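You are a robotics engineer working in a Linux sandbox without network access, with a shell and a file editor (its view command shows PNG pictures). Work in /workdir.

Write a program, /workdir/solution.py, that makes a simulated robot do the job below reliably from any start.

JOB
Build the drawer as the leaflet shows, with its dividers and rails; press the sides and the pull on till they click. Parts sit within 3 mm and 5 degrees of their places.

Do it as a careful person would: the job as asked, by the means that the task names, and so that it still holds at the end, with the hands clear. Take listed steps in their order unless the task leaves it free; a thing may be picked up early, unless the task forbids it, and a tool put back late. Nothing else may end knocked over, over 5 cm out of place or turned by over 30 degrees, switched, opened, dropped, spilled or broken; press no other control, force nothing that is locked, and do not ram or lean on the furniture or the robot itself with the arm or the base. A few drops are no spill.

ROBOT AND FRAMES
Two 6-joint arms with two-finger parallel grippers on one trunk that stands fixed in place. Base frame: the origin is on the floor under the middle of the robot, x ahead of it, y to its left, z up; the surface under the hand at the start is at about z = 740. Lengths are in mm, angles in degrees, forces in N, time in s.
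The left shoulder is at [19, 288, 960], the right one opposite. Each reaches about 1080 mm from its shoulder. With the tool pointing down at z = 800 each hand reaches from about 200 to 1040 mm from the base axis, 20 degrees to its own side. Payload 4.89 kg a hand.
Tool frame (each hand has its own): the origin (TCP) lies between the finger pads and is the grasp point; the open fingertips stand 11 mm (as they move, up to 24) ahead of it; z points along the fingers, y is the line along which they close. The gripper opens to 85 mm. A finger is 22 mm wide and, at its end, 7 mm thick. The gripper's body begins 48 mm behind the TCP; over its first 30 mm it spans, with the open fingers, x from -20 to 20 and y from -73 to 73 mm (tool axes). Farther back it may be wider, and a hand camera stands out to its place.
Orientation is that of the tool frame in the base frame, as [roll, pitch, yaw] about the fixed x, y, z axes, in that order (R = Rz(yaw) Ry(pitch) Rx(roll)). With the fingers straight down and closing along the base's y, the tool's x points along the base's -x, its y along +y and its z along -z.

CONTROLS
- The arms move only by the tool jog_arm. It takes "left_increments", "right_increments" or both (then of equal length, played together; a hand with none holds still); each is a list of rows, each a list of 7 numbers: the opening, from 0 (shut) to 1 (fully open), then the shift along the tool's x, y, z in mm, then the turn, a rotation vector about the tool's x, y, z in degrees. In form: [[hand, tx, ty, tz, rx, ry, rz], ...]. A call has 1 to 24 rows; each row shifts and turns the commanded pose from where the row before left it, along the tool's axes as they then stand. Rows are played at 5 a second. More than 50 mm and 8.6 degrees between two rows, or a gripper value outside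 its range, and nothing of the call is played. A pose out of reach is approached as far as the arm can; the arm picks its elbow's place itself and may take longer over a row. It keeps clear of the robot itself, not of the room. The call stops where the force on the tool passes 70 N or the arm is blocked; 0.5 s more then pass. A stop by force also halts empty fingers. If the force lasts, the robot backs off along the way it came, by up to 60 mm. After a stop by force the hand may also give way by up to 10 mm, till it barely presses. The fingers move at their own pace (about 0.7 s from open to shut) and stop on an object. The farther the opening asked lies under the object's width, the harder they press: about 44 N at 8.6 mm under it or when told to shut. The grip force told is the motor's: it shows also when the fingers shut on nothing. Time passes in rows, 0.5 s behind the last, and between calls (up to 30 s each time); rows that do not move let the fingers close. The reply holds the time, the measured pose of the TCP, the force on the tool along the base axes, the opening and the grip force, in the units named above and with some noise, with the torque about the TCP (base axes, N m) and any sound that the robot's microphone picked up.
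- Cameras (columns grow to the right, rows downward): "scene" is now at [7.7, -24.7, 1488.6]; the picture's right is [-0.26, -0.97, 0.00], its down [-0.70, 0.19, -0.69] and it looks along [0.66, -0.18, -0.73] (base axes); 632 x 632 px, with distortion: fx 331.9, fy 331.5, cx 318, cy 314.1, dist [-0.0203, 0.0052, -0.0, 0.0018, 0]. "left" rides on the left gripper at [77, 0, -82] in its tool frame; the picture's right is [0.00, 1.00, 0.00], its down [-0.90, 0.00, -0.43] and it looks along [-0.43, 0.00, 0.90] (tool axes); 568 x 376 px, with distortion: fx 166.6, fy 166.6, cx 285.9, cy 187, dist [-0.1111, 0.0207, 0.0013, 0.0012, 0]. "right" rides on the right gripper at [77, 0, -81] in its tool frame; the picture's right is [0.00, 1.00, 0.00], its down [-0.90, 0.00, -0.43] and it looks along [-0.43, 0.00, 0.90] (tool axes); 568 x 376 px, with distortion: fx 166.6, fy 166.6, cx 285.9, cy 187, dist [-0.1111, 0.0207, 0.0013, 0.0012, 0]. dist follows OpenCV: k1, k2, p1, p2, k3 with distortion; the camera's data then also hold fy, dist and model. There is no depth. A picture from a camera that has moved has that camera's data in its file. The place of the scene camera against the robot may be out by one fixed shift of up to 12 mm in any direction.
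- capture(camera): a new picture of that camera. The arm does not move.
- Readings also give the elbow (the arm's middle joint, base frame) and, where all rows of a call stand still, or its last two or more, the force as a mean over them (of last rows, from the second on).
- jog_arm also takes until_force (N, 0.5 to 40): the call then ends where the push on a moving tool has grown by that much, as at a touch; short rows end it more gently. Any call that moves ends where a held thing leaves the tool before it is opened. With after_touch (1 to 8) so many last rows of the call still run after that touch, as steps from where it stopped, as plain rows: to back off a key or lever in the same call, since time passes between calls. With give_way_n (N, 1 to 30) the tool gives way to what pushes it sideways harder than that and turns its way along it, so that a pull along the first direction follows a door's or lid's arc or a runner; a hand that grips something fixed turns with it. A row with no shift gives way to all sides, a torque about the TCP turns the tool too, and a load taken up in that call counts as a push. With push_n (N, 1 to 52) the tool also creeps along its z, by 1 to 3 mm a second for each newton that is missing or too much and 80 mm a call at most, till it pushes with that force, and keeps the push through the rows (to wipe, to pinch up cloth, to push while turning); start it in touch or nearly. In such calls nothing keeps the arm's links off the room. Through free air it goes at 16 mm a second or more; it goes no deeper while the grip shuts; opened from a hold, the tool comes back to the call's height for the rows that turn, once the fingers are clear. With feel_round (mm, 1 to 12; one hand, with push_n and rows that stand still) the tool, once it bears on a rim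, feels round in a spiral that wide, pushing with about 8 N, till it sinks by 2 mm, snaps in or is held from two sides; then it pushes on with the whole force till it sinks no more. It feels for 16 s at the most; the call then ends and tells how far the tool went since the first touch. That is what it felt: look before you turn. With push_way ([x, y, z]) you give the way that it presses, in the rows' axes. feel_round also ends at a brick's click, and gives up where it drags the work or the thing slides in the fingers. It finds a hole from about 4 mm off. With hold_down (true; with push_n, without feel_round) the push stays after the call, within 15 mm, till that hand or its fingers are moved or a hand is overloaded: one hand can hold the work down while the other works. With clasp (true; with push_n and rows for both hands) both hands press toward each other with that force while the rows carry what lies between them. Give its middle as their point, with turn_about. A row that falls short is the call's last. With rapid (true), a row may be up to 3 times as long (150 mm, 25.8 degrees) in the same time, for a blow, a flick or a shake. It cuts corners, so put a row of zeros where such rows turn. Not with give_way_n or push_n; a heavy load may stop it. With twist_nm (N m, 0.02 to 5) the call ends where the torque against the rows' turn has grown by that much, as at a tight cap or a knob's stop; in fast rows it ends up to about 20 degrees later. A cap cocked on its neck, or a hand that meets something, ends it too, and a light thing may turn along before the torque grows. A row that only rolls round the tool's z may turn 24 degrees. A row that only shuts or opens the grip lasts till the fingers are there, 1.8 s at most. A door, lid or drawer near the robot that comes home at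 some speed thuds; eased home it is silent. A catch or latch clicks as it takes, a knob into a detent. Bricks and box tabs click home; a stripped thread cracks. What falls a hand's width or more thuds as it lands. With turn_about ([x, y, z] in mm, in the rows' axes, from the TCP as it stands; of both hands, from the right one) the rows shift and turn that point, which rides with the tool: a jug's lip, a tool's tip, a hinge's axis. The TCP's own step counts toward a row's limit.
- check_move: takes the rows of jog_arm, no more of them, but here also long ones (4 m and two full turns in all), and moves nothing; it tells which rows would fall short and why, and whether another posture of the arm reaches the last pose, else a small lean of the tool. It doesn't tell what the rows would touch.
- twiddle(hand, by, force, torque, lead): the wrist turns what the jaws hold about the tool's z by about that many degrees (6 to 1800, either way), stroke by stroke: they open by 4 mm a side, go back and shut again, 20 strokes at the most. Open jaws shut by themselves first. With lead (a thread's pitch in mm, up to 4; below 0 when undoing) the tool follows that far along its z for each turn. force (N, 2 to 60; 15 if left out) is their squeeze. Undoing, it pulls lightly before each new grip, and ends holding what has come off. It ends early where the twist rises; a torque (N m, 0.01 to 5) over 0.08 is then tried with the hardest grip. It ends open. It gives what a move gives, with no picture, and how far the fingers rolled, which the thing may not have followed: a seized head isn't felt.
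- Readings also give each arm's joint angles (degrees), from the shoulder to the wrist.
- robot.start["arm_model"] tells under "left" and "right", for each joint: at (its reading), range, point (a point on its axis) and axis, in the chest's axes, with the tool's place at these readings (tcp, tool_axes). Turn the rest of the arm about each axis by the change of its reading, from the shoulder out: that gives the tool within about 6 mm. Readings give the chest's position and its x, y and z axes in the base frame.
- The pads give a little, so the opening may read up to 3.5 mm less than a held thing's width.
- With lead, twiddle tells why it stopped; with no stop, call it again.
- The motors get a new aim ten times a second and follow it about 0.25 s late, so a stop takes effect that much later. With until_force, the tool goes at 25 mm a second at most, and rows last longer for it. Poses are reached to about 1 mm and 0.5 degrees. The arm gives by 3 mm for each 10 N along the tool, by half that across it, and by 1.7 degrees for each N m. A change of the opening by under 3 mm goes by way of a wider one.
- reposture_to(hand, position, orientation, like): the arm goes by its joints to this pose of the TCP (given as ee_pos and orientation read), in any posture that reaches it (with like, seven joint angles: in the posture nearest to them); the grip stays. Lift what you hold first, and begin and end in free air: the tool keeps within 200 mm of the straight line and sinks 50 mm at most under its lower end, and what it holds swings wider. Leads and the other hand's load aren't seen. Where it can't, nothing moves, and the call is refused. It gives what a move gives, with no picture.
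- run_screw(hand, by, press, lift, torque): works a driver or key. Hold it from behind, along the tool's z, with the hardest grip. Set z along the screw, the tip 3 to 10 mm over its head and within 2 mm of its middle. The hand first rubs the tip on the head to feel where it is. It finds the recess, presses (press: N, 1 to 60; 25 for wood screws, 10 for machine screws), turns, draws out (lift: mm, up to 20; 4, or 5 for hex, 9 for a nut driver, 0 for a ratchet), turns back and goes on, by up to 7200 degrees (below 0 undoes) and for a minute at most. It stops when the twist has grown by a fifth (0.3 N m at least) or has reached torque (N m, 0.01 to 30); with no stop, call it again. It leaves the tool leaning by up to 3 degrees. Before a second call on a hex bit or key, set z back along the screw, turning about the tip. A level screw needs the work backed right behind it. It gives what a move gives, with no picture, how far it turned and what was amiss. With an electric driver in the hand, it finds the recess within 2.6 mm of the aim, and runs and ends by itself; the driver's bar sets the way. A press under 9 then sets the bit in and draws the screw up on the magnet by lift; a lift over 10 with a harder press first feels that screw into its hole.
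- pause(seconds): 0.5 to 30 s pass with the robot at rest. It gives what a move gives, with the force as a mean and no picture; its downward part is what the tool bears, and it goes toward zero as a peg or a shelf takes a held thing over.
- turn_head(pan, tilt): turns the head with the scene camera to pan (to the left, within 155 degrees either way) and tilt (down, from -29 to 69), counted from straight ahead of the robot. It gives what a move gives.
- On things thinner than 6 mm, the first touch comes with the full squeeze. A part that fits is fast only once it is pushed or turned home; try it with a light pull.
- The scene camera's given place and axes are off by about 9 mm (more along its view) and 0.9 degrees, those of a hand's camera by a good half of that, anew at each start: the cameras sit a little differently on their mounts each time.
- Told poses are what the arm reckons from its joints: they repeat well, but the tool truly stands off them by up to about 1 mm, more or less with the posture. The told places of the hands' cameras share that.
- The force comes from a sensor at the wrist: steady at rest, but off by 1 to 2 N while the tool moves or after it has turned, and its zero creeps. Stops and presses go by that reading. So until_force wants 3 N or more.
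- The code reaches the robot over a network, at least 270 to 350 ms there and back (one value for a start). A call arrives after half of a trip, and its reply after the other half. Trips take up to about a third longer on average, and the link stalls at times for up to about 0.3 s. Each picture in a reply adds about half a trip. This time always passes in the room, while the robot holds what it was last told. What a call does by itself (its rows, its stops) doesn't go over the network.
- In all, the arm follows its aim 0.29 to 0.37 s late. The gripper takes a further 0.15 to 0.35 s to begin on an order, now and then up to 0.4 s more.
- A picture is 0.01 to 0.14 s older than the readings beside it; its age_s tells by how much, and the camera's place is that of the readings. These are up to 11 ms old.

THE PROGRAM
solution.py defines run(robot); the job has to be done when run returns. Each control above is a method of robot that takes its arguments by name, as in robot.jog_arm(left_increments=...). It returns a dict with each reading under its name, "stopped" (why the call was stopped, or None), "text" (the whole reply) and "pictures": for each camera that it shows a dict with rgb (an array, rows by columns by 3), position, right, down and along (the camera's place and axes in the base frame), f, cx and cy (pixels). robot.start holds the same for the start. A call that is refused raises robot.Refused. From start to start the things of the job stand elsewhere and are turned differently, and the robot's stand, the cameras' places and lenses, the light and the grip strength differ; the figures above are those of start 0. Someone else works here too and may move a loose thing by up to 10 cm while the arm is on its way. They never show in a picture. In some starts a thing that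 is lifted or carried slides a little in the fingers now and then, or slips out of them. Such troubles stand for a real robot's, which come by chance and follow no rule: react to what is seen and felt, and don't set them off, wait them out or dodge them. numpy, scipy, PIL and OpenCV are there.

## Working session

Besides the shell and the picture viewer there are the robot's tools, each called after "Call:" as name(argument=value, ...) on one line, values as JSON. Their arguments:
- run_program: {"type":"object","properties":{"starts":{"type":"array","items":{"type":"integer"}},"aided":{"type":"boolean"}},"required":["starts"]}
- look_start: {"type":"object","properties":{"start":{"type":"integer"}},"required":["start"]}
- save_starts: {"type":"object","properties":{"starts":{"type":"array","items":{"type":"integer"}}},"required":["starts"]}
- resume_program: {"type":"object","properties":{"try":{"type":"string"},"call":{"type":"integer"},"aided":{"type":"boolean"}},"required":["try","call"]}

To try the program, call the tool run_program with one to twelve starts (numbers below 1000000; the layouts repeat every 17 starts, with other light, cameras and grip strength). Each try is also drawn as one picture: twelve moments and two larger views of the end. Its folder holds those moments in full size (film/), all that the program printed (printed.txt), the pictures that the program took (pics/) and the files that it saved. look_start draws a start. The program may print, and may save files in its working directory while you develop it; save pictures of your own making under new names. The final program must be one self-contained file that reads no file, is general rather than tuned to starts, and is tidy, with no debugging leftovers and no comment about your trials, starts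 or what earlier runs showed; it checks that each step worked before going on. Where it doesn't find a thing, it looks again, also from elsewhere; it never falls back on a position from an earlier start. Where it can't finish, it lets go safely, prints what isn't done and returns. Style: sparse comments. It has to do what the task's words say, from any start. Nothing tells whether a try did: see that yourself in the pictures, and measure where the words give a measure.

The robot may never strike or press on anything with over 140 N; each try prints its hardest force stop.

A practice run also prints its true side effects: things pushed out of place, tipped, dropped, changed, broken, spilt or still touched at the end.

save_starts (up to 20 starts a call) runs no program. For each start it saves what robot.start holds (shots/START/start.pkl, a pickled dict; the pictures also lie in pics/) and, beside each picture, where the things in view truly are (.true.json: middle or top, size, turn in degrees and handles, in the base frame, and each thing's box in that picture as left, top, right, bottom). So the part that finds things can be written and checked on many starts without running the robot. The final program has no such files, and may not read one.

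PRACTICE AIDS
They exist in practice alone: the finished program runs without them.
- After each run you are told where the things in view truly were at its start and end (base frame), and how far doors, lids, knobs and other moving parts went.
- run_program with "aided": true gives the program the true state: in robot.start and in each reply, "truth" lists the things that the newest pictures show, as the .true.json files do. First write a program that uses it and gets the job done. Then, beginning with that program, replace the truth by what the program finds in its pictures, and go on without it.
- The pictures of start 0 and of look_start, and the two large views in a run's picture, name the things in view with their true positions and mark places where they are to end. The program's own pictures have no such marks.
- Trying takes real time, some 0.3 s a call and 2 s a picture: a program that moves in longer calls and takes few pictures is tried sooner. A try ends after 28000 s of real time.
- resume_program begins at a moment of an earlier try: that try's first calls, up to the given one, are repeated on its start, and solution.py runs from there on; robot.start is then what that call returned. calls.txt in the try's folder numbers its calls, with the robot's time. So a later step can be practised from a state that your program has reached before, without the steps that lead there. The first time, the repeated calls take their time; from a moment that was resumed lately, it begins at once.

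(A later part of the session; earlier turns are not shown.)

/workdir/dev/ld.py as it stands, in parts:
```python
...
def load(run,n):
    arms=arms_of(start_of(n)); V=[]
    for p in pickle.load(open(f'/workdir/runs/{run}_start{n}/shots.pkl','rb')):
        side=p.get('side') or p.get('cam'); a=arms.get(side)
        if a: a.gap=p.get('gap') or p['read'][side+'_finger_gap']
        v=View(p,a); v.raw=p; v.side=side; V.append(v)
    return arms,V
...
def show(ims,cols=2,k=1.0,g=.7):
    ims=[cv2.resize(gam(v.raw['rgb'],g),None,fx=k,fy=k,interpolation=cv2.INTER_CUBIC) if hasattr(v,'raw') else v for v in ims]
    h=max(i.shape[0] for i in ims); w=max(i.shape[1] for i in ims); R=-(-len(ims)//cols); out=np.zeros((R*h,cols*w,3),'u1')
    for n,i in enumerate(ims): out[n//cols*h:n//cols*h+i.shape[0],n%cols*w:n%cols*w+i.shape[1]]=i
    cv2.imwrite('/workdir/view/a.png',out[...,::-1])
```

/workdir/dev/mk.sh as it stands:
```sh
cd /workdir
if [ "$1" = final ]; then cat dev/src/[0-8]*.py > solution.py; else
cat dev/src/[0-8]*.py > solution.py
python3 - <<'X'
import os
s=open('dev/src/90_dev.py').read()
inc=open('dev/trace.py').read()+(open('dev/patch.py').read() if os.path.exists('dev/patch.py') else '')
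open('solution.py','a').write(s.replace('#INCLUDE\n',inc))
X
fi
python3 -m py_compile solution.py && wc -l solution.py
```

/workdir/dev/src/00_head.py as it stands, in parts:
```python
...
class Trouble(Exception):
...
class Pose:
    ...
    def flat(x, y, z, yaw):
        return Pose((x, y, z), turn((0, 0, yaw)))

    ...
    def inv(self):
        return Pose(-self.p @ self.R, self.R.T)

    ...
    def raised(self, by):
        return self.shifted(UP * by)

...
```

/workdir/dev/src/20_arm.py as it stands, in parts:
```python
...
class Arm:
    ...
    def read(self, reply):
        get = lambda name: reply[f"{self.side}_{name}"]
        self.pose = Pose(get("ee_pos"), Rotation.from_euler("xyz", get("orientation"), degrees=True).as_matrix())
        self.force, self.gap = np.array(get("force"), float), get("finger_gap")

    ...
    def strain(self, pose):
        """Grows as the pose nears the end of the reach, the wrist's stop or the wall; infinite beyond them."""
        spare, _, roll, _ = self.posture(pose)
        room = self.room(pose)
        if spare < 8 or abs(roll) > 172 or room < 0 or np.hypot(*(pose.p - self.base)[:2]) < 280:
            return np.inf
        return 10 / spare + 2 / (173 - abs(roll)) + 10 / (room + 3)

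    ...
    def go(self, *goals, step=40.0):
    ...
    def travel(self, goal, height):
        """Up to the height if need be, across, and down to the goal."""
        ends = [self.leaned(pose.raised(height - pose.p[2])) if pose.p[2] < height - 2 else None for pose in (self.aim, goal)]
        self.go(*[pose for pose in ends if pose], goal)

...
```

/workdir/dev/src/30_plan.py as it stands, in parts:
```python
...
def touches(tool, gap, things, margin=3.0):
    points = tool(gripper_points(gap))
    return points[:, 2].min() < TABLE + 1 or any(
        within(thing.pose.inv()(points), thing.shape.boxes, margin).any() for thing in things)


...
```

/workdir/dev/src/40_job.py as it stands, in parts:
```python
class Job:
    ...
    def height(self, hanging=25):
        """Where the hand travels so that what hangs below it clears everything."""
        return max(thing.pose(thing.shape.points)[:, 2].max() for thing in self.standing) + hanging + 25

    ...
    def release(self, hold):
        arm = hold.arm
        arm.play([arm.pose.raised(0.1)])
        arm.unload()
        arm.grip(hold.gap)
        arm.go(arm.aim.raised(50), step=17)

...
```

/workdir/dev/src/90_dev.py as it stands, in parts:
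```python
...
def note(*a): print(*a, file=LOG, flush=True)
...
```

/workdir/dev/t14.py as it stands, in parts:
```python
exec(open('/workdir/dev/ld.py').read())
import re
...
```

```bash
cd /workdir; cat dev/t17.py; cat dev/ld.py; cat dev/lg.sh dev/lg2.sh; ls runs | tail -30; grep -n "STEP" runs/021_start109/log.txt; tail -12 runs/021_start109/log.txt | cut -c1-330
```

```text
exec(open('/workdir/dev/t4.py').read().split("if __name__")[0])
def state(run,n,k=-1):
    arms,V=shots(run,n); K=things_at(V[k]); arms=list(arms.values()); arms[0].partner,arms[1].partner=arms[::-1]
    S=pickle.load(open(f'/workdir/runs/{run}_start{n}/states.pkl','rb')); b=Thing(BENCH,Pose(*S[max(S)]['bench']))
    for a in arms: a.bench=b
    return arms,K,b,V
if __name__=='__main__':
  for run,n,kind,k in (('021',109,CROSS,-1),):
    arms,K,b,V=state(run,n,k); t=[x for x in K if x.kind is kind and x.parent is None][0]; O=without(K,t); t0=time.time()
    sh=list(open_ways(t,arms,O,b)); print(six(t.pose),sh,'%.0fs'%(time.time()-t0))
    w=dragging(t,sorted([(np.linalg.norm(s)/30,s) for s in sh],key=lambda p:p[0]),arms,O); print(w and (w[0].side,w[1].p,yaw_and_lean(w[1]),w[2]),'%.0fs'%(time.time()-t0))
import sys,glob,pickle,json,time,types,numpy as np,cv2
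sys.path.insert(0,'/workdir/dev')
from cam import save,grid,gam,ruled
np.set_printoptions(suppress=True,linewidth=200,precision=2)
for f in sorted(glob.glob('/workdir/dev/src/[0-8]*.py')): exec(compile(open(f).read(),f,'exec'))
_View=View
class View(_View):
    def __init__(s,p,a=None):
        _View.__init__(s,dict(p,rgb=p['rgb'][:4,:4]),a); s._rgb=p['rgb']; del s.rgb,s.log
    def rgb(s): return cv2.GaussianBlur(s._rgb.astype('f4'),(0,0),.6)
    def log(s): return np.log(s.rgb+25)
def start_of(n): return pickle.load(open(f'/workdir/shots/{n%17}/start.pkl','rb'))
def arms_of(st):
    R=types.SimpleNamespace(start=st); return {s:Arm(R,s,[]) for s in('left','right')}
def load(run,n):
    arms=arms_of(start_of(n)); V=[]
    for p in pickle.load(open(f'/workdir/runs/{run}_start{n}/shots.pkl','rb')):
        side=p.get('side') or p.get('cam'); a=arms.get(side)
        if a: a.gap=p.get('gap') or p['read'][side+'_finger_gap']
        v=View(p,a); v.raw=p; v.side=side; V.append(v)
    return arms,V
def truth(n):
    T=[]
    for t in json.load(open(f'/workdir/shots/{n%17}/pics/000_scene.true.json'))['things']:
        c=t['centre']; top=t['foot_top_z'][1]; y=t['yaw']; nm=t['name']
        P=Pose.flat(c[0],c[1],top,y)
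        if nm=='drawer bottom': T.append(Thing(BOTTOM,P.raised(-12)))
        if nm=='drawer back': T.append(Thing(BACK,P))
        if nm=='drawer front': T.append(Thing(FRONT,P*Pose((0,-8,0))))
        if nm=='cross divider': T.append(Thing(CROSS,P))
        if nm=='long divider': T.append(Thing(LONG,P))
        if nm=='gallery rail': T.append(Thing(RAIL,P*Pose.flat(0,0,0,90)))
        if nm=='edge pull': T.append(Thing(PULL,P))
        if nm=='left drawer side': T.append(Thing(LEFT,P*Pose.flat(-3,0,0,90)))
        if nm=='right drawer side': T.append(Thing(RIGHT,P*Pose.flat(3,0,0,90)))
    return T
def draw(v,things,k=3,box=None,g=.7,others=()):
    im=cv2.resize(gam(np.clip(v.raw['rgb'],0,255),g),None,fx=k,fy=k,interpolation=cv2.INTER_CUBIC)
    for t in things:
        P,uv,al,n=v.outline(t,[*things,*others])
        for q in uv: cv2.circle(im,tuple(np.round(((q+.5)*k-.5)*16).astype(int)),12,(255,0,255),-1,cv2.LINE_AA,4)
    if box: im=im[box[1]*k:box[3]*k,box[0]*k:box[2]*k]
    return im
def six(P): return np.r_[P.p,turn_of(P.R)]
def calibrated(run,n):
    arms,V=load(run,n)
    for s in('left','right'):
        W=[v for v in V if v.side==s][:6]; a=arms[s]; b=truth(n)[0]
        if W: fit(W,[b],{b:(10,10,0,0,0,3),a.camera:(4,4,6,.5,.5,.5)},reaches=(9,6,4,3,2,1.5,1))
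    return arms,V,b
def dims(jobs,make,x,reaches=(3,2,1.5,1,1),sig=1.5):
    """jobs: (views, thing, free, others); make(**x) -> Shape, or list of Shapes matching jobs"""
    names=list(x); x0=np.array([x[k] for k in names],float); x=x0.copy()
    def shapes(x):
        s=make(**dict(zip(names,x))); return s if isinstance(s,list) else [s]*len(jobs)
    for reach in reaches:
        S=shapes(x); D=[]
        for k in range(len(x)):
            for e in(1e-3,-1e-3):
                S2=shapes(x+e*np.eye(len(x))[k])
                if all(len(a.points)==len(b.points) for a,b in zip(S,S2)):break
            Dk=[]
            for a,b in zip(S,S2):
                from scipy.spatial import cKDTree
                d,i=cKDTree(b.points).query(a.points); Dk.append(np.where(d[:,None]<.01,(b.points[i]-a.points)/e,0))
            D.append(Dk)
        A=np.eye(len(x))/sig**2; g=-(x-x0)/sig**2
        for j,(W,t,free,others) in enumerate(jobs):
            t.shape=S[j]
            if free: fit(W,[t],free,others,reaches=(reach,))
            from scipy.spatial import cKDTree
            tree=cKDTree(t.shape.points)
            for v in W:
                P,uv,al,n=v.outline(t,others)
                if not len(P): continue
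                off,cl=v.edges(uv,al,n,reach); i=tree.query(t.seen(v).inv()(P))[1]
                J=np.stack([((v.project(P+.1*D[k][j][i]@t.seen(v).R.T)-uv)*n).sum(1)/.1 for k in range(len(x))],1)
                w=cl/(1+(2*off/reach)**2)**2
                A+=J.T@(J*w[:,None]); g+=J.T@(w*off)
        x=x+np.linalg.solve(A,g)
    sd=np.sqrt(np.diag(np.linalg.inv(A)))*.5
    print('  '.join(f'{k}={v:.2f}({s:.2f})' for k,v,s in zip(names,x,sd)))
    for j,S in zip(jobs,shapes(x)): j[1].shape=S
KINDS={k.name:k for k in (BOTTOM,*PARTS)}
def shots(run,n):
    arms=arms_of(start_of(n)); V=[]; S=pickle.load(open(f'/workdir/runs/{run}_start{n}/shots.pkl','rb'))
    for p in S:
        a=arms.get(p['side'])
        if a: a.gap=p['gap']; a.mount=Pose(*p['mount']); a.camera.local=Pose(*p['camera'])
        v=View(p,a); v.raw=p; v.side=p['side']; v.tag=p['tag']; V.append(v)
    return arms,V
def things_at(v):
    T=[]
    for name,par,p,R in v.raw['things']:
        t=Thing(KINDS[name],Pose(p,R)); t.parent={'hand':Frame.HOLDING,'drawer':T[0] if T else None,None:None}[par]; T.append(t)
    return T
NAMES={'left side':'left drawer side','right side':'right drawer side','back':'drawer back','front':'drawer front','cross divider':'cross divider','long divider':'long divider','rail':'gallery rail','pull':'edge pull','bottom':'drawer bottom'}
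def true_of(V,i,t):
    c=t.seen(V[i])((0,0,-t.shape.size[2]/2))
    for k in (i,i+1):
        L=[x for x in (V[k].raw['truth'] if k<len(V) else None) or [] if x['name']==NAMES[t.kind.name] and np.linalg.norm(np.array(x['centre'])-c)<40]
        if L: return L[0]
def show(ims,cols=2,k=1.0,g=.7):
    ims=[cv2.resize(gam(v.raw['rgb'],g),None,fx=k,fy=k,interpolation=cv2.INTER_CUBIC) if hasattr(v,'raw') else v for v in ims]
    h=max(i.shape[0] for i in ims); w=max(i.shape[1] for i in ims); R=-(-len(ims)//cols); out=np.zeros((R*h,cols*w,3),'u1')
    for n,i in enumerate(ims): out[n//cols*h:n//cols*h+i.shape[0],n%cols*w:n%cols*w+i.shape[1]]=i
    cv2.imwrite('/workdir/view/a.png',out[...,::-1])
sed -E -e 's/(left|right) joints allow a turn[^/]*//; s/stopped in row/row/; s/\{.until_force.: /{/; s/the force on the tool changed by as much as was asked.*/FORCE/; s/\((left|right) hand\)://; s/  */ /g; s/\[ /[/g; s/ \]/]/g; s/array//; s/ sway \[[^]]*\]//' /workdir/runs/$1/log.txt | cut -c1-${2:-200}
sh /workdir/dev/lg.sh $1 900 | grep -v "^ line\|^ insert\|FORCE$\|^set \|^capture\|^calib\|^overview\|^take TROUBLE\|^take_stock\|^work\|^build\|^set_in\|^ sits True" | sed -E 's/array//g; s/\.([],])/\1/g; s/\. / /g; s/, \([46], [^)]*\)//g; s/[()]//g; s/the commanded pose.*//; s/ divider/D/g; s/ T \[[^]]*\]//; s/ like .*//' | cut -c1-${2:-220}
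018_start10
018_start13
018_start14
018_start16
018_start2
018_start3
018_start7
018_start8
019_start2
020_start11
020_start13
020_start14
020_start16
020_start17
020_start4
021_start103
021_start104
021_start105
021_start106
021_start107
021_start108
021_start109
021_start110
021_start113
021_start115
021_start116
021_start118
022_start109
023_start109
024_start109
6:STEP left side call 46
18:STEP right side call 79
30:STEP back call 112
42:STEP cross divider call 145
54:STEP cross divider call 178
search #85 [(array([ 715., -117.,  800.,    0.,   -0., -177.]), array([ 714.8, -117.1,  770. ]), (4, 4, 0, 3, 0, 1.5))] TRUE [] 56s
search #90 [(array([ 715., -117.,  800.,   -0.,    0., -177.]), array([ 714.8, -117.1,  770. ]), (4, 4, 0, 3, 0, 1.5))] TRUE [] 51s
search #95 [(array([ 715., -117.,  800.,    0.,   -1., -177.]), array([ 714.7, -117. ,  770. ]), (4, 4, 0, 3, 0, 1.5))] TRUE [] 51s
search #100 [(array([ 715., -117.,  800.,    0.,   -0., -177.]), array([ 714.6, -117. ,  770. ]), (4, 4, 0, 3, 0, 1.5))] TRUE [] 49s
search #105 [(array([ 714., -117.,  800.,   -0.,    0., -177.]), array([ 714.5, -117. ,  770. ]), (4, 4, 0, 3, 0, 1.5))] TRUE [] 52s
search #110 [(array([ 715., -117.,  800.,   -0.,    0., -177.]), array([ 714.9, -116.8,  770. ]), (4, 4, 0, 3, 0, 1.5))] TRUE [] 62s
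search #115 [(array([ 714., -117.,  800.,    0.,   -1., -177.]), array([ 714.5, -117.2,  770. ]), (4, 4, 0, 3, 0, 1.5))] TRUE [] 66s
search #120 [(array([ 715., -117.,  800.,    0.,   -1., -177.]), array([ 714.8, -117.3,  770. ]), (4, 4, 0, 3, 0, 1.5))] TRUE [] 68s
search #125 [(array([ 715., -117.,  800.,    0.,   -1., -177.]), array([ 714.8, -117.4,  770. ]), (4, 4, 0, 3, 0, 1.5))] TRUE [] 78s
build TROUBLE the cross divider does not get into its place
work TROUBLE the cross divider does not get into its place
END 299 calls 125 shots 2423 s jog 774 capture 227
```

```bash
cd /workdir; cat > dev/resume.py <<'E'
RUN='021_start109'; CALL=178; STEPS=1
PATCH='''
_si=Job.set_in; ONCE=[1]
def set_in(j,step,hold):
    if not ONCE: return _si(j,step,hold)
    ONCE.pop(); arm=hold.arm
    best=None
    for yaw in (0,180):
        for dz in range(0,120,3):
            part=j.drawer.pose*Pose.flat(0,139,44+dz,yaw); tool=part*hold.thing.local.inv()
            if arm.strain(tool)<5 and not touches(tool,16,j.standing,2):
                if not best or dz<best[0]: best=dz,tool
                break
    note('TEST drop from',best[0]); arm.travel(best[1].raised(60),j.height(75)); arm.go(best[1],step=10)
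    hold.gap=16; j.release(hold); hold.thing.lost=True
    raise Trouble('TEST')
Job.set_in=set_in
'''
E
sh dev/mk.sh
```

```text
1724 solution.py
```

Call:
resume_program(try="021_start109", call=178, aided=true)

```text
start 109: the program ran to its end; ended at 632 s after 80 calls; force stops 0; side effects: none; picture: runs/025_start109/film.png
truly, at the start (base frame, mm): drawer bottom middle [712.0, -250.0, 754.0], turned 6.0 degrees; drawer back middle [750.0, -505.0, 799.0], turned 0.0 degrees; drawer front middle [817.0, -666.0, 807.0], turned 3.0 degrees; cross divider middle [716.0, 87.0, 779.0], turned -2.0 degrees; long divider middle [719.0, 179.0, 779.0], turned -2.0 degrees; cross divider middle [717.0, 133.0, 779.0], turned -2.0 degrees; long divider middle [720.0, 225.0, 779.0], turned -2.0 degrees; gallery rail middle [875.0, 39.0, 749.0], turned -1.0 degrees; gallery rail middle [910.0, -385.0, 749.0], turned 177.0 degrees; left drawer side middle [689.0, -48.0, 777.0], turned -88.0 degrees; right drawer side middle [750.0, -440.0, 786.0], turned -90.0 degrees; edge pull middle [935.0, -121.0, 749.0], turned -89.0 degrees; board rack middle [750.0, -509.0, 753.0], turned -90.0 degrees; board rack middle [717.0, 131.0, 753.0], turned -92.0 degrees
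truly, at the end (base frame, mm): drawer bottom middle [713.0, -252.0, 754.0], turned 6.0 degrees; drawer back middle [702.0, -139.0, 806.0], turned 6.0 degrees; drawer front middle [817.0, -666.0, 807.0], turned 3.0 degrees; cross divider middle [709.0, -218.0, 786.0], turned 6.0 degrees; long divider middle [719.0, 179.0, 779.0], turned -2.0 degrees; cross divider middle [718.0, -302.0, 786.0], turned -174.0 degrees; long divider middle [720.0, 225.0, 779.0], turned -2.0 degrees; gallery rail middle [875.0, 39.0, 749.0], turned -1.0 degrees; gallery rail middle [910.0, -385.0, 749.0], turned 177.0 degrees; left drawer side middle [589.0, -264.0, 794.0], turned 6.0 degrees; right drawer side middle [837.0, -239.0, 794.0], turned 6.0 degrees; edge pull middle [935.0, -121.0, 749.0], turned -89.0 degrees
TEST
no cross divider is seen where a hand can take it
enough
Not done: long divider, long divider, front, rail, rail, pull
```

```bash
cd /workdir; sh dev/lg.sh 025_start109 330
```

```text
STEP cross divider call 178
capture keys ['stopped', 'text', 'taken', 'truth', 'pictures']
 there #1 [718.4 132.1 809. 178.1] [0.63 0.68] like 0.78
 there #2 [718.4 132.5 809. 178.1] [0.63 0.66 0.76] like 0.94
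take cross divider None right grip [20. 0. -8.] (180.0, ([0., 0.])) gap 28.0 7.9 held [19.05 0. 8.11 0.3 0. 180.] F [0. -0.5 -1.] call 187 23s
TEST drop from 84
search #8 [(([706., -113., 800., -1., -0., 5.]), array([706.1, -113.5, 770.]), (4, 4, 0, 3, 0, 1.5))] TRUE [([709.0, -218.0, 786.0], 6.0, 0, [756.0, 816.0]), ([706.0, -113.0, 770.0], -175.0, 0, [740.0, 800.0])] 45s
 jog 208 r 18 {4} [706. -108.5 823.5] F [-0.6 -0.4 0.9] T [0.05 -0.07 -0.01] gap 0.0 / row 13 FORCE
 slide right [-119.48 -11.2 0.] [588.4 -119.5 823.7] (95.60026180005237, ([0.31, -0.07])) F [3.4 0.7 8.8] ['chest axes: [[1.0, 0.0, 0.0001], [0.0, 1.0, 0.0], [-0.0001, 0.0, 1.0]]', 'head pan, tilt: [-15.4, 48.4]']
drag [588.9 -124.5 800. 5.4] 58s
search #13 [(([589., -124., 800., -0., -0., 5.]), array([588.6, -124.2, 770.]), (4, 4, 0, 3, 0, 1.5))] TRUE [([709.0, -218.0, 786.0], 6.0, 0, [756.0, 816.0]), ([588.0, -124.0, 770.0], -175.0, 0, [740.0, 800.0])] 51s
 there #14 [588.4 -124.3 800. 5.2] [0.73 0.74] like 0.85
 there #15 [588.4 -123.7 800. 5.3] [0.7 0.73 0.64] like 0.85
take cross divider None right grip [-50. 0. -8.] (0.0, ([0., 0.])) gap 28.0 7.9 held [50.33 0. 7.7 0. 0. 0.] F [-0.2 -0.3 -0.8] call 231 54s
 line #17 D [713.4 -251.4 5.8] s 0.66 0.72 0.59 0.78 held [50.6 -0.5 8.5] 0.2 off [0.3 0. 105.7 0.2 0. -0.1] true dz 0.3 h 1/0.1
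 line #19 D [713.4 -251.2 5.8] s 0.67 0.71 0.52 0.74 held [50.7 -0.5 8.1] 0.2 off [0.4 -0.1 82.6 0.2 0. -0.1] true dz 0.4 h 1/0.1
 line #21 D [713.4 -251.2 5.8] s 0.68 0.71 0.58 0.75 held [50.7 -0.6 7.7] 0.3 off [-0.1 -0.4 67.8 -0.2 0.1 -0.2] true dz 0.2 h 1/0.3
 jog 247 r 8 {10} [668.3 -307.5 808.1] F [0.2 0.6 0.1] T [-0.06 -0.04 0.01] gap 7.9 / row 8 FORCE
 line #23 D [713.6 -251. 5.7] s 0.60 0.69 0.25 0.64 held [48.4 -0.6 7.5] 0.1 off [-2. -0.6 -0.8 0.1 -0. -0.1] true dz 0.8 h 0/0.1
 insert above seat -0.2 F [0.2 0.6 0.1] set() call 249
 sits True [0.1 -0.2 -0. -0.2 0.1 0.] s 0.71 0.63
set cross divider None call 255 109s
work TROUBLE enough
END 258 calls 27 shots 387 s jog 250 capture 50
```

View /workdir/runs/025_start109/film.png

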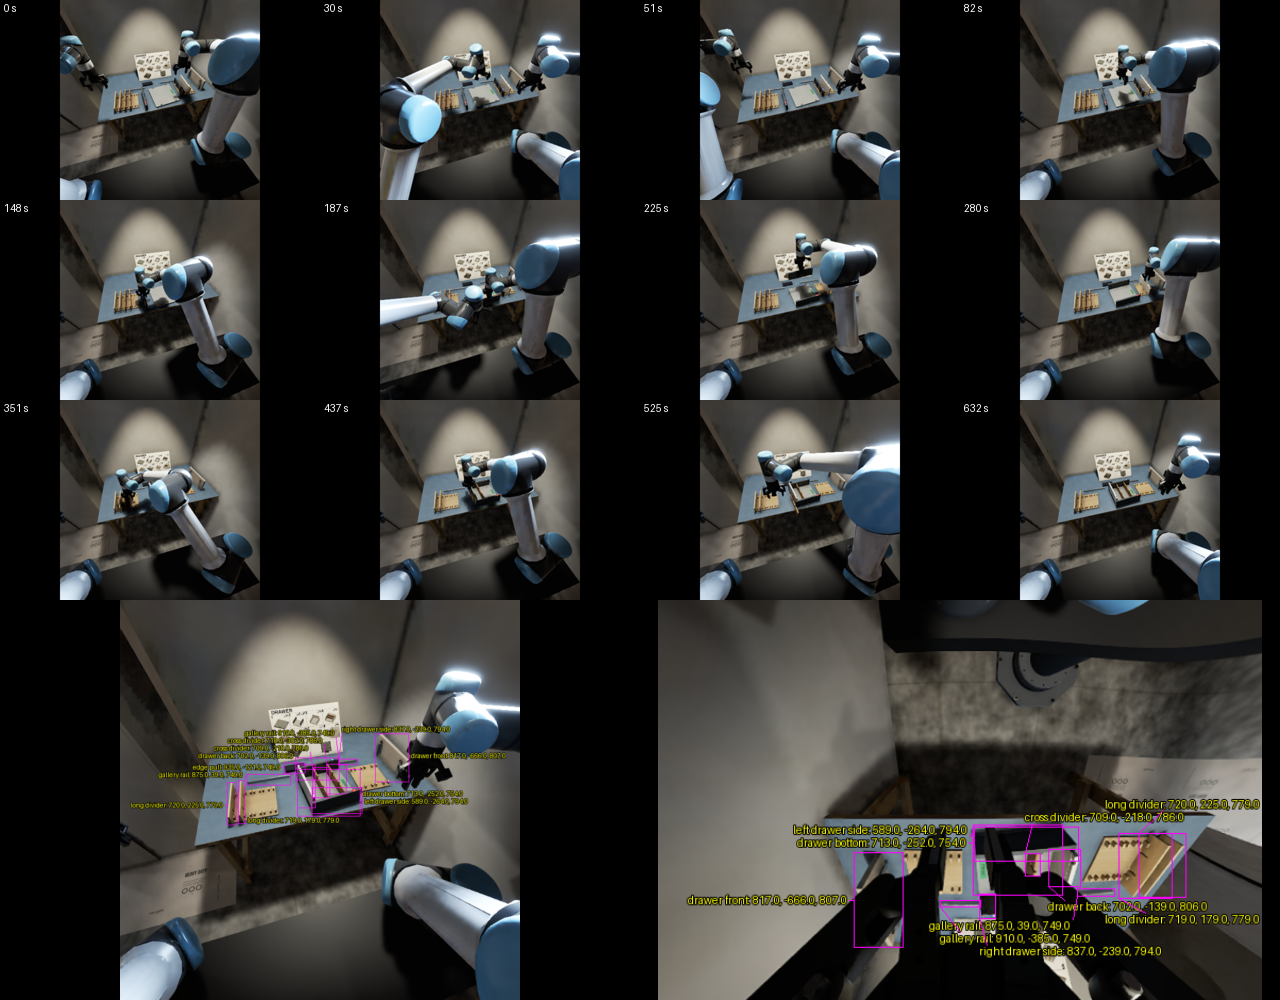

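```bash
cd /workdir; cat > dev/t18.py <<'E'
exec(open('/workdir/dev/ld.py').read())
import os
B={}
for d in sorted(glob.glob('/workdir/runs/0[12]*_start*')):
    if os.path.exists(d+'/states.pkl') and int(d.split('/')[-1][:3])>=16:
        n=int(d.split('start')[-1])%17
        try: S=pickle.load(open(d+'/states.pkl','rb')); B[n]=Pose(*S[max(S)]['bench'])
        except Exception as e: pass
ims=[]
for n in sorted(B):
    b=B[n]; im=np.full((330,420,3),255,'u1')
    px=lambda p:np.round(np.stack([210-np.array(p)[...,1]*.22+b.p[1]*.22,300-np.array(p)[...,0]*.22],-1)).astype(int)
    cv2.polylines(im,[px(b([(600,340,0),(-600,340,0),(-600,-340,0),(600,-340,0)]))],True,(0,0,0))
    for s in(288,-288): cv2.circle(im,tuple(px((19,s))),4,(255,0,0),-1)
    for t in json.load(open(f'/workdir/shots/{n}/pics/000_scene.true.json'))['things']:
        P=Pose.flat(*t['centre'],t['yaw']); s=np.array(t['size'])/2 if 'size' in t else None
        if n==0: print(t)
        col=(255,0,0) if t['name'] in('drawer back','drawer front') else (0,150,0) if 'rack' in t['name'] else (0,0,255)
        cv2.polylines(im,[px(P([(s[0],s[1],0),(-s[0],s[1],0),(-s[0],-s[1],0),(s[0],-s[1],0)]))],True,col)
    cv2.putText(im,'%d %s'%(n,np.r_[b.p[:2],b.yaw].round()),(5,15),0,.5,(0,0,0)); ims.append(im)
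show(ims[:12],4)
E
python3 dev/t18.py | cut -c1-300
```

```text
{'name': 'drawer bottom', 'centre': [690.0, -221.0, 754.0], 'size': [270.0, 250.0, 28.0], 'yaw': -86.0, 'tilt': 0, 'foot_top_z': [740.0, 768.0], 'box': [276, 281, 386, 361]}
{'name': 'drawer back', 'centre': [771.0, -534.0, 799.0], 'size': [241.0, 12.0, 100.0], 'yaw': -5.0, 'tilt': 0, 'foot_top_z': [749.0, 849.0], 'box': [397, 244, 433, 307]}
{'name': 'drawer front', 'centre': [765.0, -596.0, 816.0], 'size': [300.0, 34.0, 134.0], 'yaw': -5.0, 'tilt': 0, 'foot_top_z': [749.0, 883.0], 'box': [414, 224, 464, 312]}
{'name': 'cross divider', 'centre': [671.0, 37.0, 779.0], 'size': [241.0, 8.0, 60.0], 'yaw': 11.0, 'tilt': 0, 'foot_top_z': [749.0, 809.0], 'box': [228, 297, 258, 369]}
{'name': 'long divider', 'centre': [653.0, 128.0, 779.0], 'size': [228.0, 8.0, 60.0], 'yaw': 11.0, 'tilt': 0, 'foot_top_z': [749.0, 809.0], 'box': [197, 307, 224, 379]}
{'name': 'cross divider', 'centre': [662.0, 83.0, 779.0], 'size': [241.0, 8.0, 60.0], 'yaw': 11.0, 'tilt': 0, 'foot_top_z': [749.0, 809.0], 'box': [213, 302, 241, 375]}
{'name': 'long divider', 'centre': [645.0, 173.0, 779.0], 'size': [228.0, 8.0, 60.0], 'yaw': 11.0, 'tilt': 0, 'foot_top_z': [749.0, 809.0], 'box': [182, 312, 206, 386]}
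{'name': 'gallery rail', 'centre': [873.0, -65.0, 749.0], 'size': [10.0, 237.0, 18.0], 'yaw': 171.0, 'tilt': 0, 'foot_top_z': [740.0, 758.0], 'box': [233, 283, 304, 293]}
{'name': 'gallery rail', 'centre': [760.0, -407.0, 749.0], 'size': [10.0, 237.0, 18.0], 'yaw': -91.0, 'tilt': 0, 'foot_top_z': [740.0, 758.0], 'box': [363, 268, 392, 319]}
{'name': 'left drawer side', 'centre': [681.0, -15.0, 786.0], 'size': [20.0, 250.0, 75.0], 'yaw': -79.0, 'tilt': 0, 'foot_top_z': [749.0, 824.0], 'box': [242, 288, 278, 364]}
{'name': 'right drawer side', 'centre': [776.0, -469.0, 786.0], 'size': [20.0, 250.0, 75.0], 'yaw': -95.0, 'tilt': 0, 'foot_top_z': [749.0, 824.0], 'box': [379, 246, 412, 311]}
{'name': 'edge pull', 'centre': [873.0, -273.0, 749.0], 'size': [120.0, 46.0, 19.0], 'yaw': -92.0, 'tilt': 0, 'foot_top_z': [740.0, 759.0], 'box': [310, 269, 347, 286]}
{'name': 'board rack', 'centre': [663.0, 81.0, 753.0], 'size': [232.0, 200.0, 27.0], 'yaw': -79.0, 'tilt': 0, 'foot_top_z': [740.0, 767.0], 'box': [182, 312, 279, 386]}
{'name': 'board rack', 'centre': [770.0, -538.0, 753.0], 'size': [176.0, 200.0, 27.0], 'yaw': -95.0, 'tilt': 0, 'foot_top_z': [740.0, 767.0], 'box': [378, 266, 439, 308]}
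```

View /workdir/view/a.png

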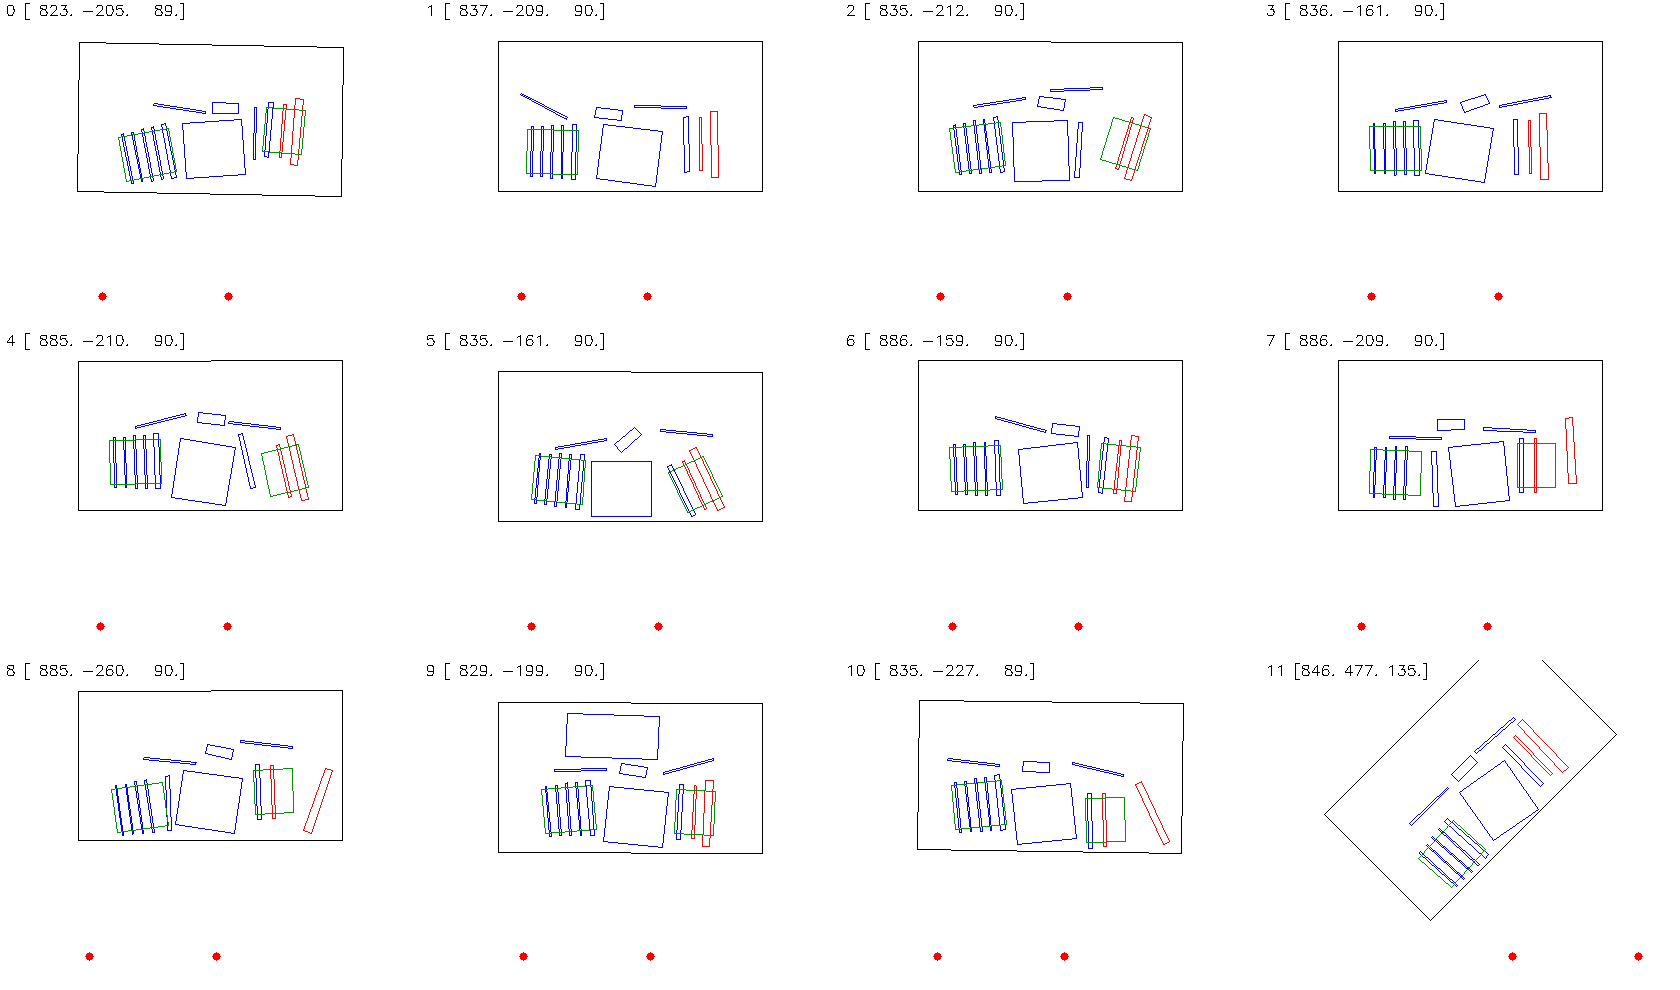

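```bash
cd /workdir; for d in runs/0*; do if [ -f $d/log.txt ] && ! grep -q CHAOS $d/log.txt; then grep -h "slipped out" $d/printed.txt | sed "s|^|$(basename $d) |"; fi; done; ls -d runs/0* | wc -l; grep -h "left the tool" runs/0{15,16,20,21}*/log.txt | cut -c1-140
```

```text
016_start12 the rail slipped out of the fingers
016_start4 the back slipped out of the fingers
016_start4 the cross divider slipped out of the fingers
019_start2 the right side slipped out of the fingers
019_start2 the cross divider slipped out of the fingers
019_start2 the cross divider slipped out of the fingers
019_start2 the long divider slipped out of the fingers
021_start108 the cross divider slipped out of the fingers
021_start109 the cross divider slipped out of the fingers
82
   jog 86 r 5 {} [ 709.2 -466.9  863.8] F [ 0.2  0.2 -0.7] T [-0.01  0.02 -0.04] gap 0.0 right joints allow a turn about the tool's z of: [1
take TROUBLE the right arm was stopped: stopped in row 5 (right hand): the held thing left the tool; the commanded pose is now the measured 
   jog 153 r 12 {} [712.5 -99.5 983.2] F [ 0.7 -0.2  0.2] T [ 0.05  0.09 -0.01] gap 0.0 right joints allow a turn about the tool's z of: [15
set_in TROUBLE the right arm was stopped: stopped in row 11 (right hand): the held thing left the tool; the commanded pose is now the measur
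   jog 223 l 15 {} [657.4 134.7 982.4] F [ 0.7  2.4 -0.4] T [-0.27  0.08 -0.06] gap 0.0 left joints allow a turn about the tool's z of: [180
set_in TROUBLE the left arm was stopped: stopped in row 10 (left hand): the held thing left the tool; the commanded pose is now the measured
   jog 348 r 5 {} [ 928.  -351.7  814.2] F [0.1 0.1 0.3] T [-0.04 -0.01 -0.01] gap 0.0 right joints allow a turn about the tool's z of: [90.
   jog 119 r 5 {} [ 704.7 -549.1  889.4] F [ 0.   0.1 -1. ] T [-0.01  0.01  0.01] gap 0.0 right joints allow a turn about the tool's z of: [
   jog 174 l 2 {} [ 370.   419.7 1070.1] F [-0.3  0.1  0.6] T [-0.01 -0.07  0.01] gap 85.2 left joints allow a turn about the tool's z of: [
   jog 356 l 17 {} [637.7  75.8 983.5] F [-1.1  0.7 -0.4] T [-0.1  -0.16 -0.02] gap 0.0 left joints allow a turn about the tool's z of: [160
   jog 855 r 7 {} [ 834.7 -123.   782.4] F [-1.  -0.6  1.6] T [ 0.04 -0.04 -0.03] gap 0.0 right joints allow a turn about the tool's z of: [
   jog 633 r 18 {} [823.  -88.5 936.7] F [ 0.2  0.  -1.9] T [ 0.01 -0.02 -0.01] gap 0.0 right joints allow a turn about the tool's z of: [80
   jog 225 r 16 {} [ 706.3 -173.  1022.8] F [ 0.3 -0.1  1.3] T [ 0.    0.01 -0.02] gap 0.0 right joints allow a turn about the tool's z of: 
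   jog 247 r 10 {} [ 702.3 -259.9 1023.2] F [ 0.4 -1.9 -0.9] T [ 0.13  0.04 -0.03] gap 0.0 right joints allow a turn about the tool's z of: 
   jog 433 r 7 {} [ 853.6 -116.1  783.8] F [ 2.8 -1.  11.2] T [-0.02  0.12  0.02] gap 0.0 right joints allow a turn about the tool's z of: [
   jog 157 l 2 {} [ 369.1  420.3 1069.5] F [-0.1  0.6  0.3] T [-0.06 -0.01  0.01] gap 34.5 left joints allow a turn about the tool's z of: [
   jog 188 r 15 {} [ 692.3 -253.9  973.3] F [ 0.4  0.  -0.3] T [0.01 0.06 0.01] gap 0.0 right joints allow a turn about the tool's z of: [17
```

```bash
cd /workdir; for d in runs/0{15,16,20,21}*; do awk -v d=$(basename $d) '/^STEP/{s=$0} /^take /{t=$0} /jog.*left the tool/{print d, s, "|", substr($0,1,60)} /jog.*slid/{print d, s, "| SLID", substr($0,1,50)}' $d/log.txt; done; grep -h "left the tool" runs/021*/log.txt | cut -c140-500
```

```text
015_start1 STEP right side call 77 |    jog 86 r 5 {} [ 709.2 -466.9  863.8] F [ 0.2  0.2 -0.7] T
015_start4 STEP cross divider call 143 |    jog 153 r 12 {} [712.5 -99.5 983.2] F [ 0.7 -0.2  0.2] T 
015_start5 STEP long divider call 213 |    jog 223 l 15 {} [657.4 134.7 982.4] F [ 0.7  2.4 -0.4] T 
016_start12 STEP rail call 339 |    jog 348 r 5 {} [ 928.  -351.7  814.2] F [0.1 0.1 0.3] T [
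016_start4 STEP back call 110 |    jog 119 r 5 {} [ 704.7 -549.1  889.4] F [ 0.   0.1 -1. ] 
016_start4 STEP cross divider call 164 |    jog 174 l 2 {} [ 370.   419.7 1070.1] F [-0.3  0.1  0.6] 
020_start13 STEP cross divider call 322 |    jog 356 l 17 {} [637.7  75.8 983.5] F [-1.1  0.7 -0.4] T 
020_start13 STEP pull call 804 |    jog 855 r 7 {} [ 834.7 -123.   782.4] F [-1.  -0.6  1.6] 
020_start17 STEP rail call 623 |    jog 633 r 18 {} [823.  -88.5 936.7] F [ 0.2  0.  -1.9] T 
020_start4 STEP back call 177 |    jog 225 r 16 {} [ 706.3 -173.  1022.8] F [ 0.3 -0.1  1.3]
020_start4 STEP back call 177 |    jog 247 r 10 {} [ 702.3 -259.9 1023.2] F [ 0.4 -1.9 -0.9]
021_start103 STEP pull call 423 |    jog 433 r 7 {} [ 853.6 -116.1  783.8] F [ 2.8 -1.  11.2] 
021_start108 STEP cross divider call 147 |    jog 157 l 2 {} [ 369.1  420.3 1069.5] F [-0.1  0.6  0.3] 
021_start109 STEP cross divider call 178 |    jog 188 r 15 {} [ 692.3 -253.9  973.3] F [ 0.4  0.  -0.3]
[70.0, -270.0] / stopped in row 1 (right hand): the held thing left the tool; the commanded pose is now the measured one
[150.0, -200.0] / stopped in row 1 (right hand): the held thing left the tool; the commanded pose is now the measured one
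70.0, -170.0] / heard: thud / stopped in row 15 (right hand): the held thing left the tool; the commanded pose is now the measured one
```

```bash
cd /workdir; sh dev/lg2.sh 020_start4 260 | sed -n '/STEP back/,$p' | head -30; sh dev/lg2.sh 016_start4 260 | sed -n '/STEP back/,/STEP cross/p'; grep -n "STEP back\|STEP front" runs/021_start10{3,4,5,6,9}/log.txt
```

```text
STEP back call 177
 there #72 [724.1 -543.3 849 13.3] [0.62 0.76]
 there #73 [724.1 -543.5 849 13.3] [0.63 0.75 0.78]
take back None right grip [-20 0 -8] 0.0, [0, 0] gap 32.0 12.0 held [20.16 0 8.59 0 0 0] F [-0.2 0 -2.8] call 186 28s
put back [-0.8 0.5 0.9 -0 -0.1 0.1] [723.2 -543.2 849.9 13.4]
search #84 [[723, -542, 849, 0, 0, 13], [723.1, -542.4, 799]] TRUE [[725.0, -543.0, 799.0], 13.0, 0, [749.0, 849.0]] 44s
 there #85 [723.7 -542.4 849 13.2] [0.72 0.76]
 there #86 [723.6 -542.4 849 13.2] [0.72 0.76 0.77]
take back None right grip [-20 0 -8] 0.0, [0, 0] gap 32.0 12.0 held [19.41 0 8.2 0 -0 0] F [0 0 -2.1] call 224 40s
 jog 225 r 16 {} [706.3 -173 1022.8] F [0.3 -0.1 1.3] gap 0.0 / heard: thud / row 16 the held thing left the tool; 
search #92 [[722, -305, 834, -23, 2, -11], [718.5, -324.3, 787.7]] TRUE [[720.0, -325.0, 788.0], -11.0, 23, [740.0, 836.0]] 39s
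 there #93 [722.4 -305.1 833.5 -11.2] [0.77 0.74]
 there #94 [722.3 -305.1 833.6 -11.2] [0.76 0.74 0.77]
take back None right grip [-20 0 -8] 0.0, [0, 0] gap 32.0 12.0 held [20.18 0 7.98 0 -0.17 0] F [0.3 0.1 -2.1] call 246 39s
 jog 247 r 10 {} [702.3 -259.9 1023.2] F [0.4 -1.9 -0.9] gap 0.0 / row 7 the held thing left the tool; 
search #100 [[624, -413, 746, 90, -11, -11], [635.9, -364.7, 746]] TRUE [[637.0, -365.0, 746.0], -13.0, 90, [740.0, 752.0]] 41s
survey front [740 -611 883 13]; crossD [767 86 809 -178]; crossD [766 132 809 -178]; longD [762 224 809 -178]; longD [764 178 809 -178]; pull [959 -214 759 -96]; rail [929 -412 758 -97]; rail [952 17 758 104]; back [624 -413 746 -14] 156s
survey front [740 -612 883 13]; crossD [767 86 809 -178]; crossD [765 132 809 -178]; longD [763 178 809 -178]; longD [762 224 809 -178]; pull [959 -215 759 84]; rail [929 -412 758 -97]; rail [952 16 758 104]; back [624 -413 746 -14] 164s
survey front [740 -612 883 13]; crossD [767 86 809 -178]; crossD [765 132 809 -178]; longD [762 224 809 -178]; longD [764 178 809 -178]; pull [959 -214 759 -96]; rail [929 -412 758 -97]; rail [952 16 758 104]; back [624 -413 746 -14] 156s
survey front [739 -612 883 13]; crossD [767 86 809 -178]; crossD [765 132 809 -178]; longD [762 224 809 -178]; longD [764 178 809 -178]; pull [959 -214 759 -96]; rail [929 -412 758 -97]; rail [952 16 758 104]; back [624 -413 746 -14] 175s
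survey front [740 -612 883 13]; crossD [767 87 809 -178]; crossD [765 132 809 -178]; longD [762 225 809 -178]; longD [764 179 809 -178]; pull [959 -215 759 84]; rail [929 -411 758 -97]; rail [952 16 758 104]; back [624 -413 746 -14] 160s
survey front [739 -612 883 13]; crossD [767 86 809 -178]; crossD [766 132 809 -178]; longD [762 224 809 -178]; longD [764 178 809 -178]; pull [959 -215 759 -96]; rail [929 -412 758 -97]; rail [952 16 758 104]; back [624 -413 746 167] 155s
END 382 calls 148 shots 2568 s jog 1000 capture 250
STEP back call 110
 there #50 [724.1 -543.3 849 13.3] [0.71 0.75]
 there #51 [723.9 -543.4 849 13.3] [0.71 0.74 0.8]
 jog 119 r 5 {} [704.7 -549.1 889.4] F [0 0.1 -1] gap 0.0 / row 5 the held thing left the tool; 
search True #57 [721 -544 849 0 0 13] TRUE [[723.0, -544.0, 799.0], 13.0, 0, [749.0, 849.0]] 22s
 there #58 [721.5 -543.5 849 13.4] [0.71 0.77]
 there #59 [721.5 -543.8 849 13.4] [0.71 0.75 0.77]
take back None right grip [-20 0 -8] 0.0, [0, 0] gap 32.0 12.0 held [19.58 0 7.16 0 0.1 0] F [-0.1 -0.2 -2.3] call 140 25s
STEP crossD call 164
runs/021_start103/log.txt:30:STEP back call 112
runs/021_start103/log.txt:96:STEP front call 308
runs/021_start104/log.txt:30:STEP back call 112
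runs/021_start104/log.txt:97:STEP front call 313
runs/021_start105/log.txt:30:STEP back call 114
runs/021_start105/log.txt:94:STEP front call 300
runs/021_start106/log.txt:30:STEP back call 112
runs/021_start106/log.txt:94:STEP front call 299
runs/021_start109/log.txt:30:STEP back call 112
```

View /workdir/runs/020_start4/film.png

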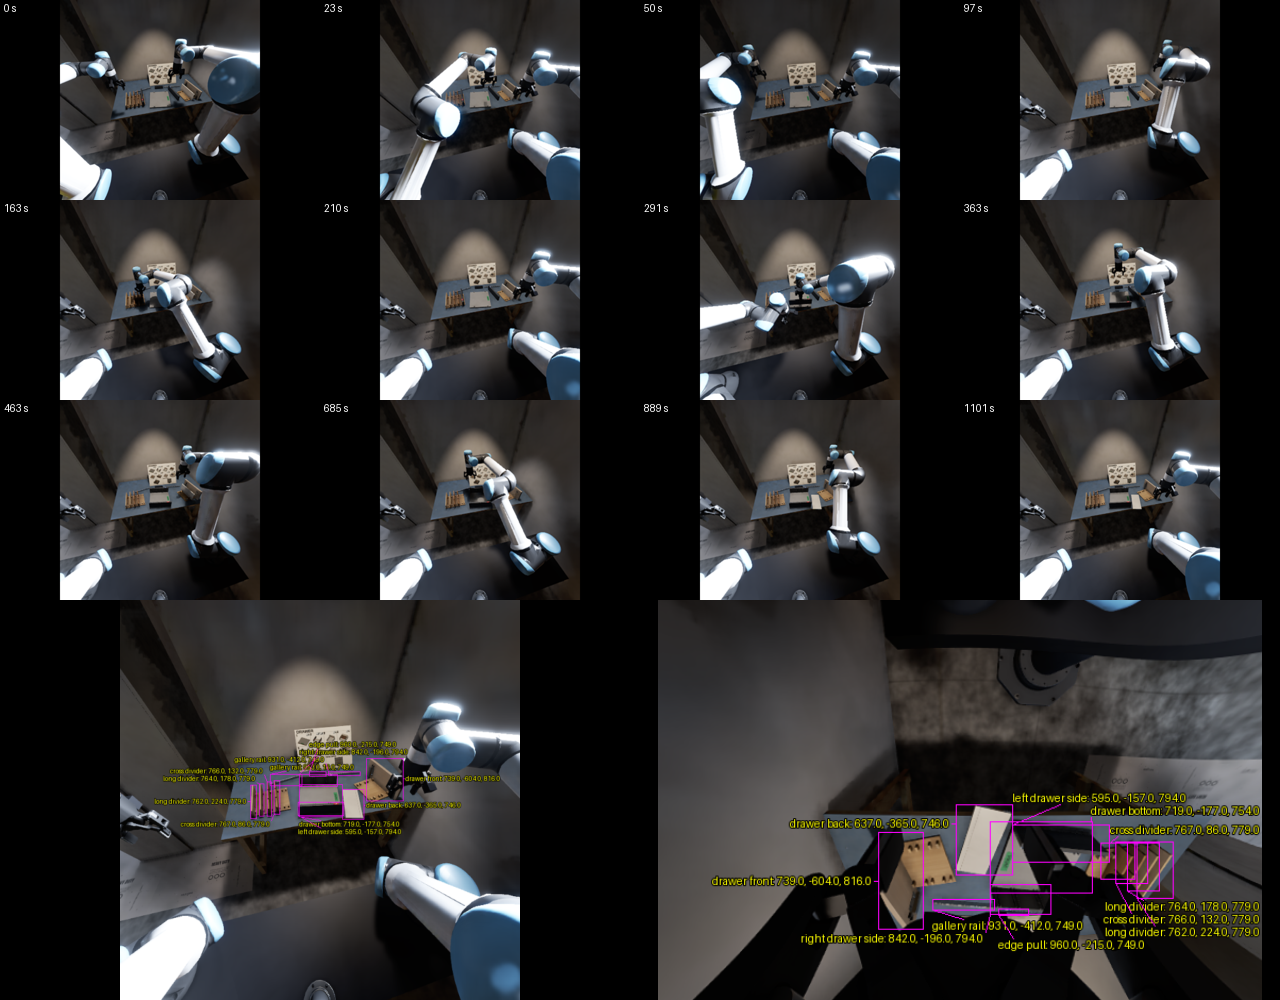

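```bash
cd /workdir; cp -r dev/src dev/src_025; grep -n "R\[2, 2\]" dev/src_020/*.py; grep -n "touches(" dev/src/*.py dev/*.py; cat dev/ed.py; cat dev/t4.py
```

```text
dev/src_020/17_stray.py:128:        best.append(max(ways, key=lambda thing: (agreement(views, thing, known) - 0.3).sum() + 8 * thing.pose.R[2, 2]
dev/src_020/30_plan.py:103:        if all(arm.strain(tool) < 1 and tool.R[2, 2] < -0.5 for arm, tool in tools):
dev/src_020/40_job.py:53:            ahead = view.pose.p + view.pose.R[:, 2] * (TABLE - view.pose.p[2]) / view.pose.R[2, 2]
dev/src_020/40_job.py:323:        arm, tool = min(ways, key=lambda way: way[0].strain(way[1]) + 20 * (1 + way[1].R[2, 2]) + (way[0] is not self.active)
dev/src/30_plan.py:18:def touches(tool, gap, things, margin=3.0):
dev/src/30_plan.py:89:                if total < best[0] and not any(touches(tool, gap, without(others, thing)) for tool in (take, put)):
dev/src/30_plan.py:117:            if cost < 14 and not touches(tool, gap, without(others, thing)):
dev/src/30_plan.py:171:            if cost < best[0] and not any(touches(pose, 0, others, 5) for pose in path):
dev/src/30_plan.py:186:        if cost < best[0] and not touches(pose, 85, others, 30):
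dev/src/40_job.py:374:                        + 5 * touches(way[1], 0, without(self.standing, thing)))
dev/resume.py:11:            if arm.strain(tool)<5 and not touches(tool,16,j.standing,2):
def sub(f,a,b):
    s=open(f).read(); assert s.count(a)==1,(f,a,s.count(a)); open(f,'w').write(s.replace(a,b))
def between(f,a,b,new):
    s=open(f).read(); i=s.index(a); j=s.index(b,i) if b else len(s); open(f,'w').write(s[:i]+new+s[j:])
H,VI,PA,A,P,J,D=['/workdir/dev/src/'+n+'.py' for n in('00_head','10_vision','15_parts','20_arm','30_plan','40_job','90_dev')]
exec(open('/workdir/dev/ld.py').read())
BEN={0:(812,-228,0),1:(830,-210,0),2:(820,-210,0),3:(840,-170,0),4:(860,-220,-1),5:(850,-160,1),6:(900,-150,0),7:(895,-205,0),8:(900,-275,0),9:(829,-199,0),10:(835,-226,0),12:(913,-177,0),13:(820,-118,0),14:(856,-157,0),15:(898,-168,0),16:(832,-186,0)}
def setup(n):
    arms=list(arms_of(start_of(n)).values()); T=truth(n); arms[0].partner,arms[1].partner=arms[::-1]
    if n in BEN:
        for a in arms: a.bench=Thing(BENCH,Pose.flat(*BEN[n][:2],740,BEN[n][2]+90))
    return arms,T,np.array((BEN.get(n,(850,))[0]-170,0,1040))
def say(h):
    top=h.thing.shape.face(uppermost(h.thing) if h.width!=h.thing.shape.size[1] else 0)[0]; g=top.inv()*h.grip
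    y,l=yaw_and_lean(g); return '%s%d/%d%s'%(h.arm.side[0],round((g*Pose((0,0,12))).p[0]),round(l[0]),('/r%d'%l[1] if abs(l[1])>1 else '')+{20:'',16:'*',13:'**'}.get(round(h.gap-h.width),'~'))
if __name__=='__main__':
  for n in map(int,sys.argv[1:]) if sys.argv[1:] else range(17):
    arms,T,spot=setup(n); b=T[0]; out=[];t0=time.time()
    for st in LEAFLET:
        L=[t for t in T if t.kind is st.kind and t.parent is None]
        if not L: out.append('??'); continue
        hs=direct(st,L,arms,b,T) or relay(st,L,arms,b,T,spot)
        if not hs: out.append('NONE'); t=L[0]; t.parent=b; t.local=st.place; continue
        out.append('>'.join(map(say,hs))); h=hs[-1]
        h.thing.parent=b; h.thing.local=h.place
    print(n,' '.join(out),round(time.time()-t0))
```

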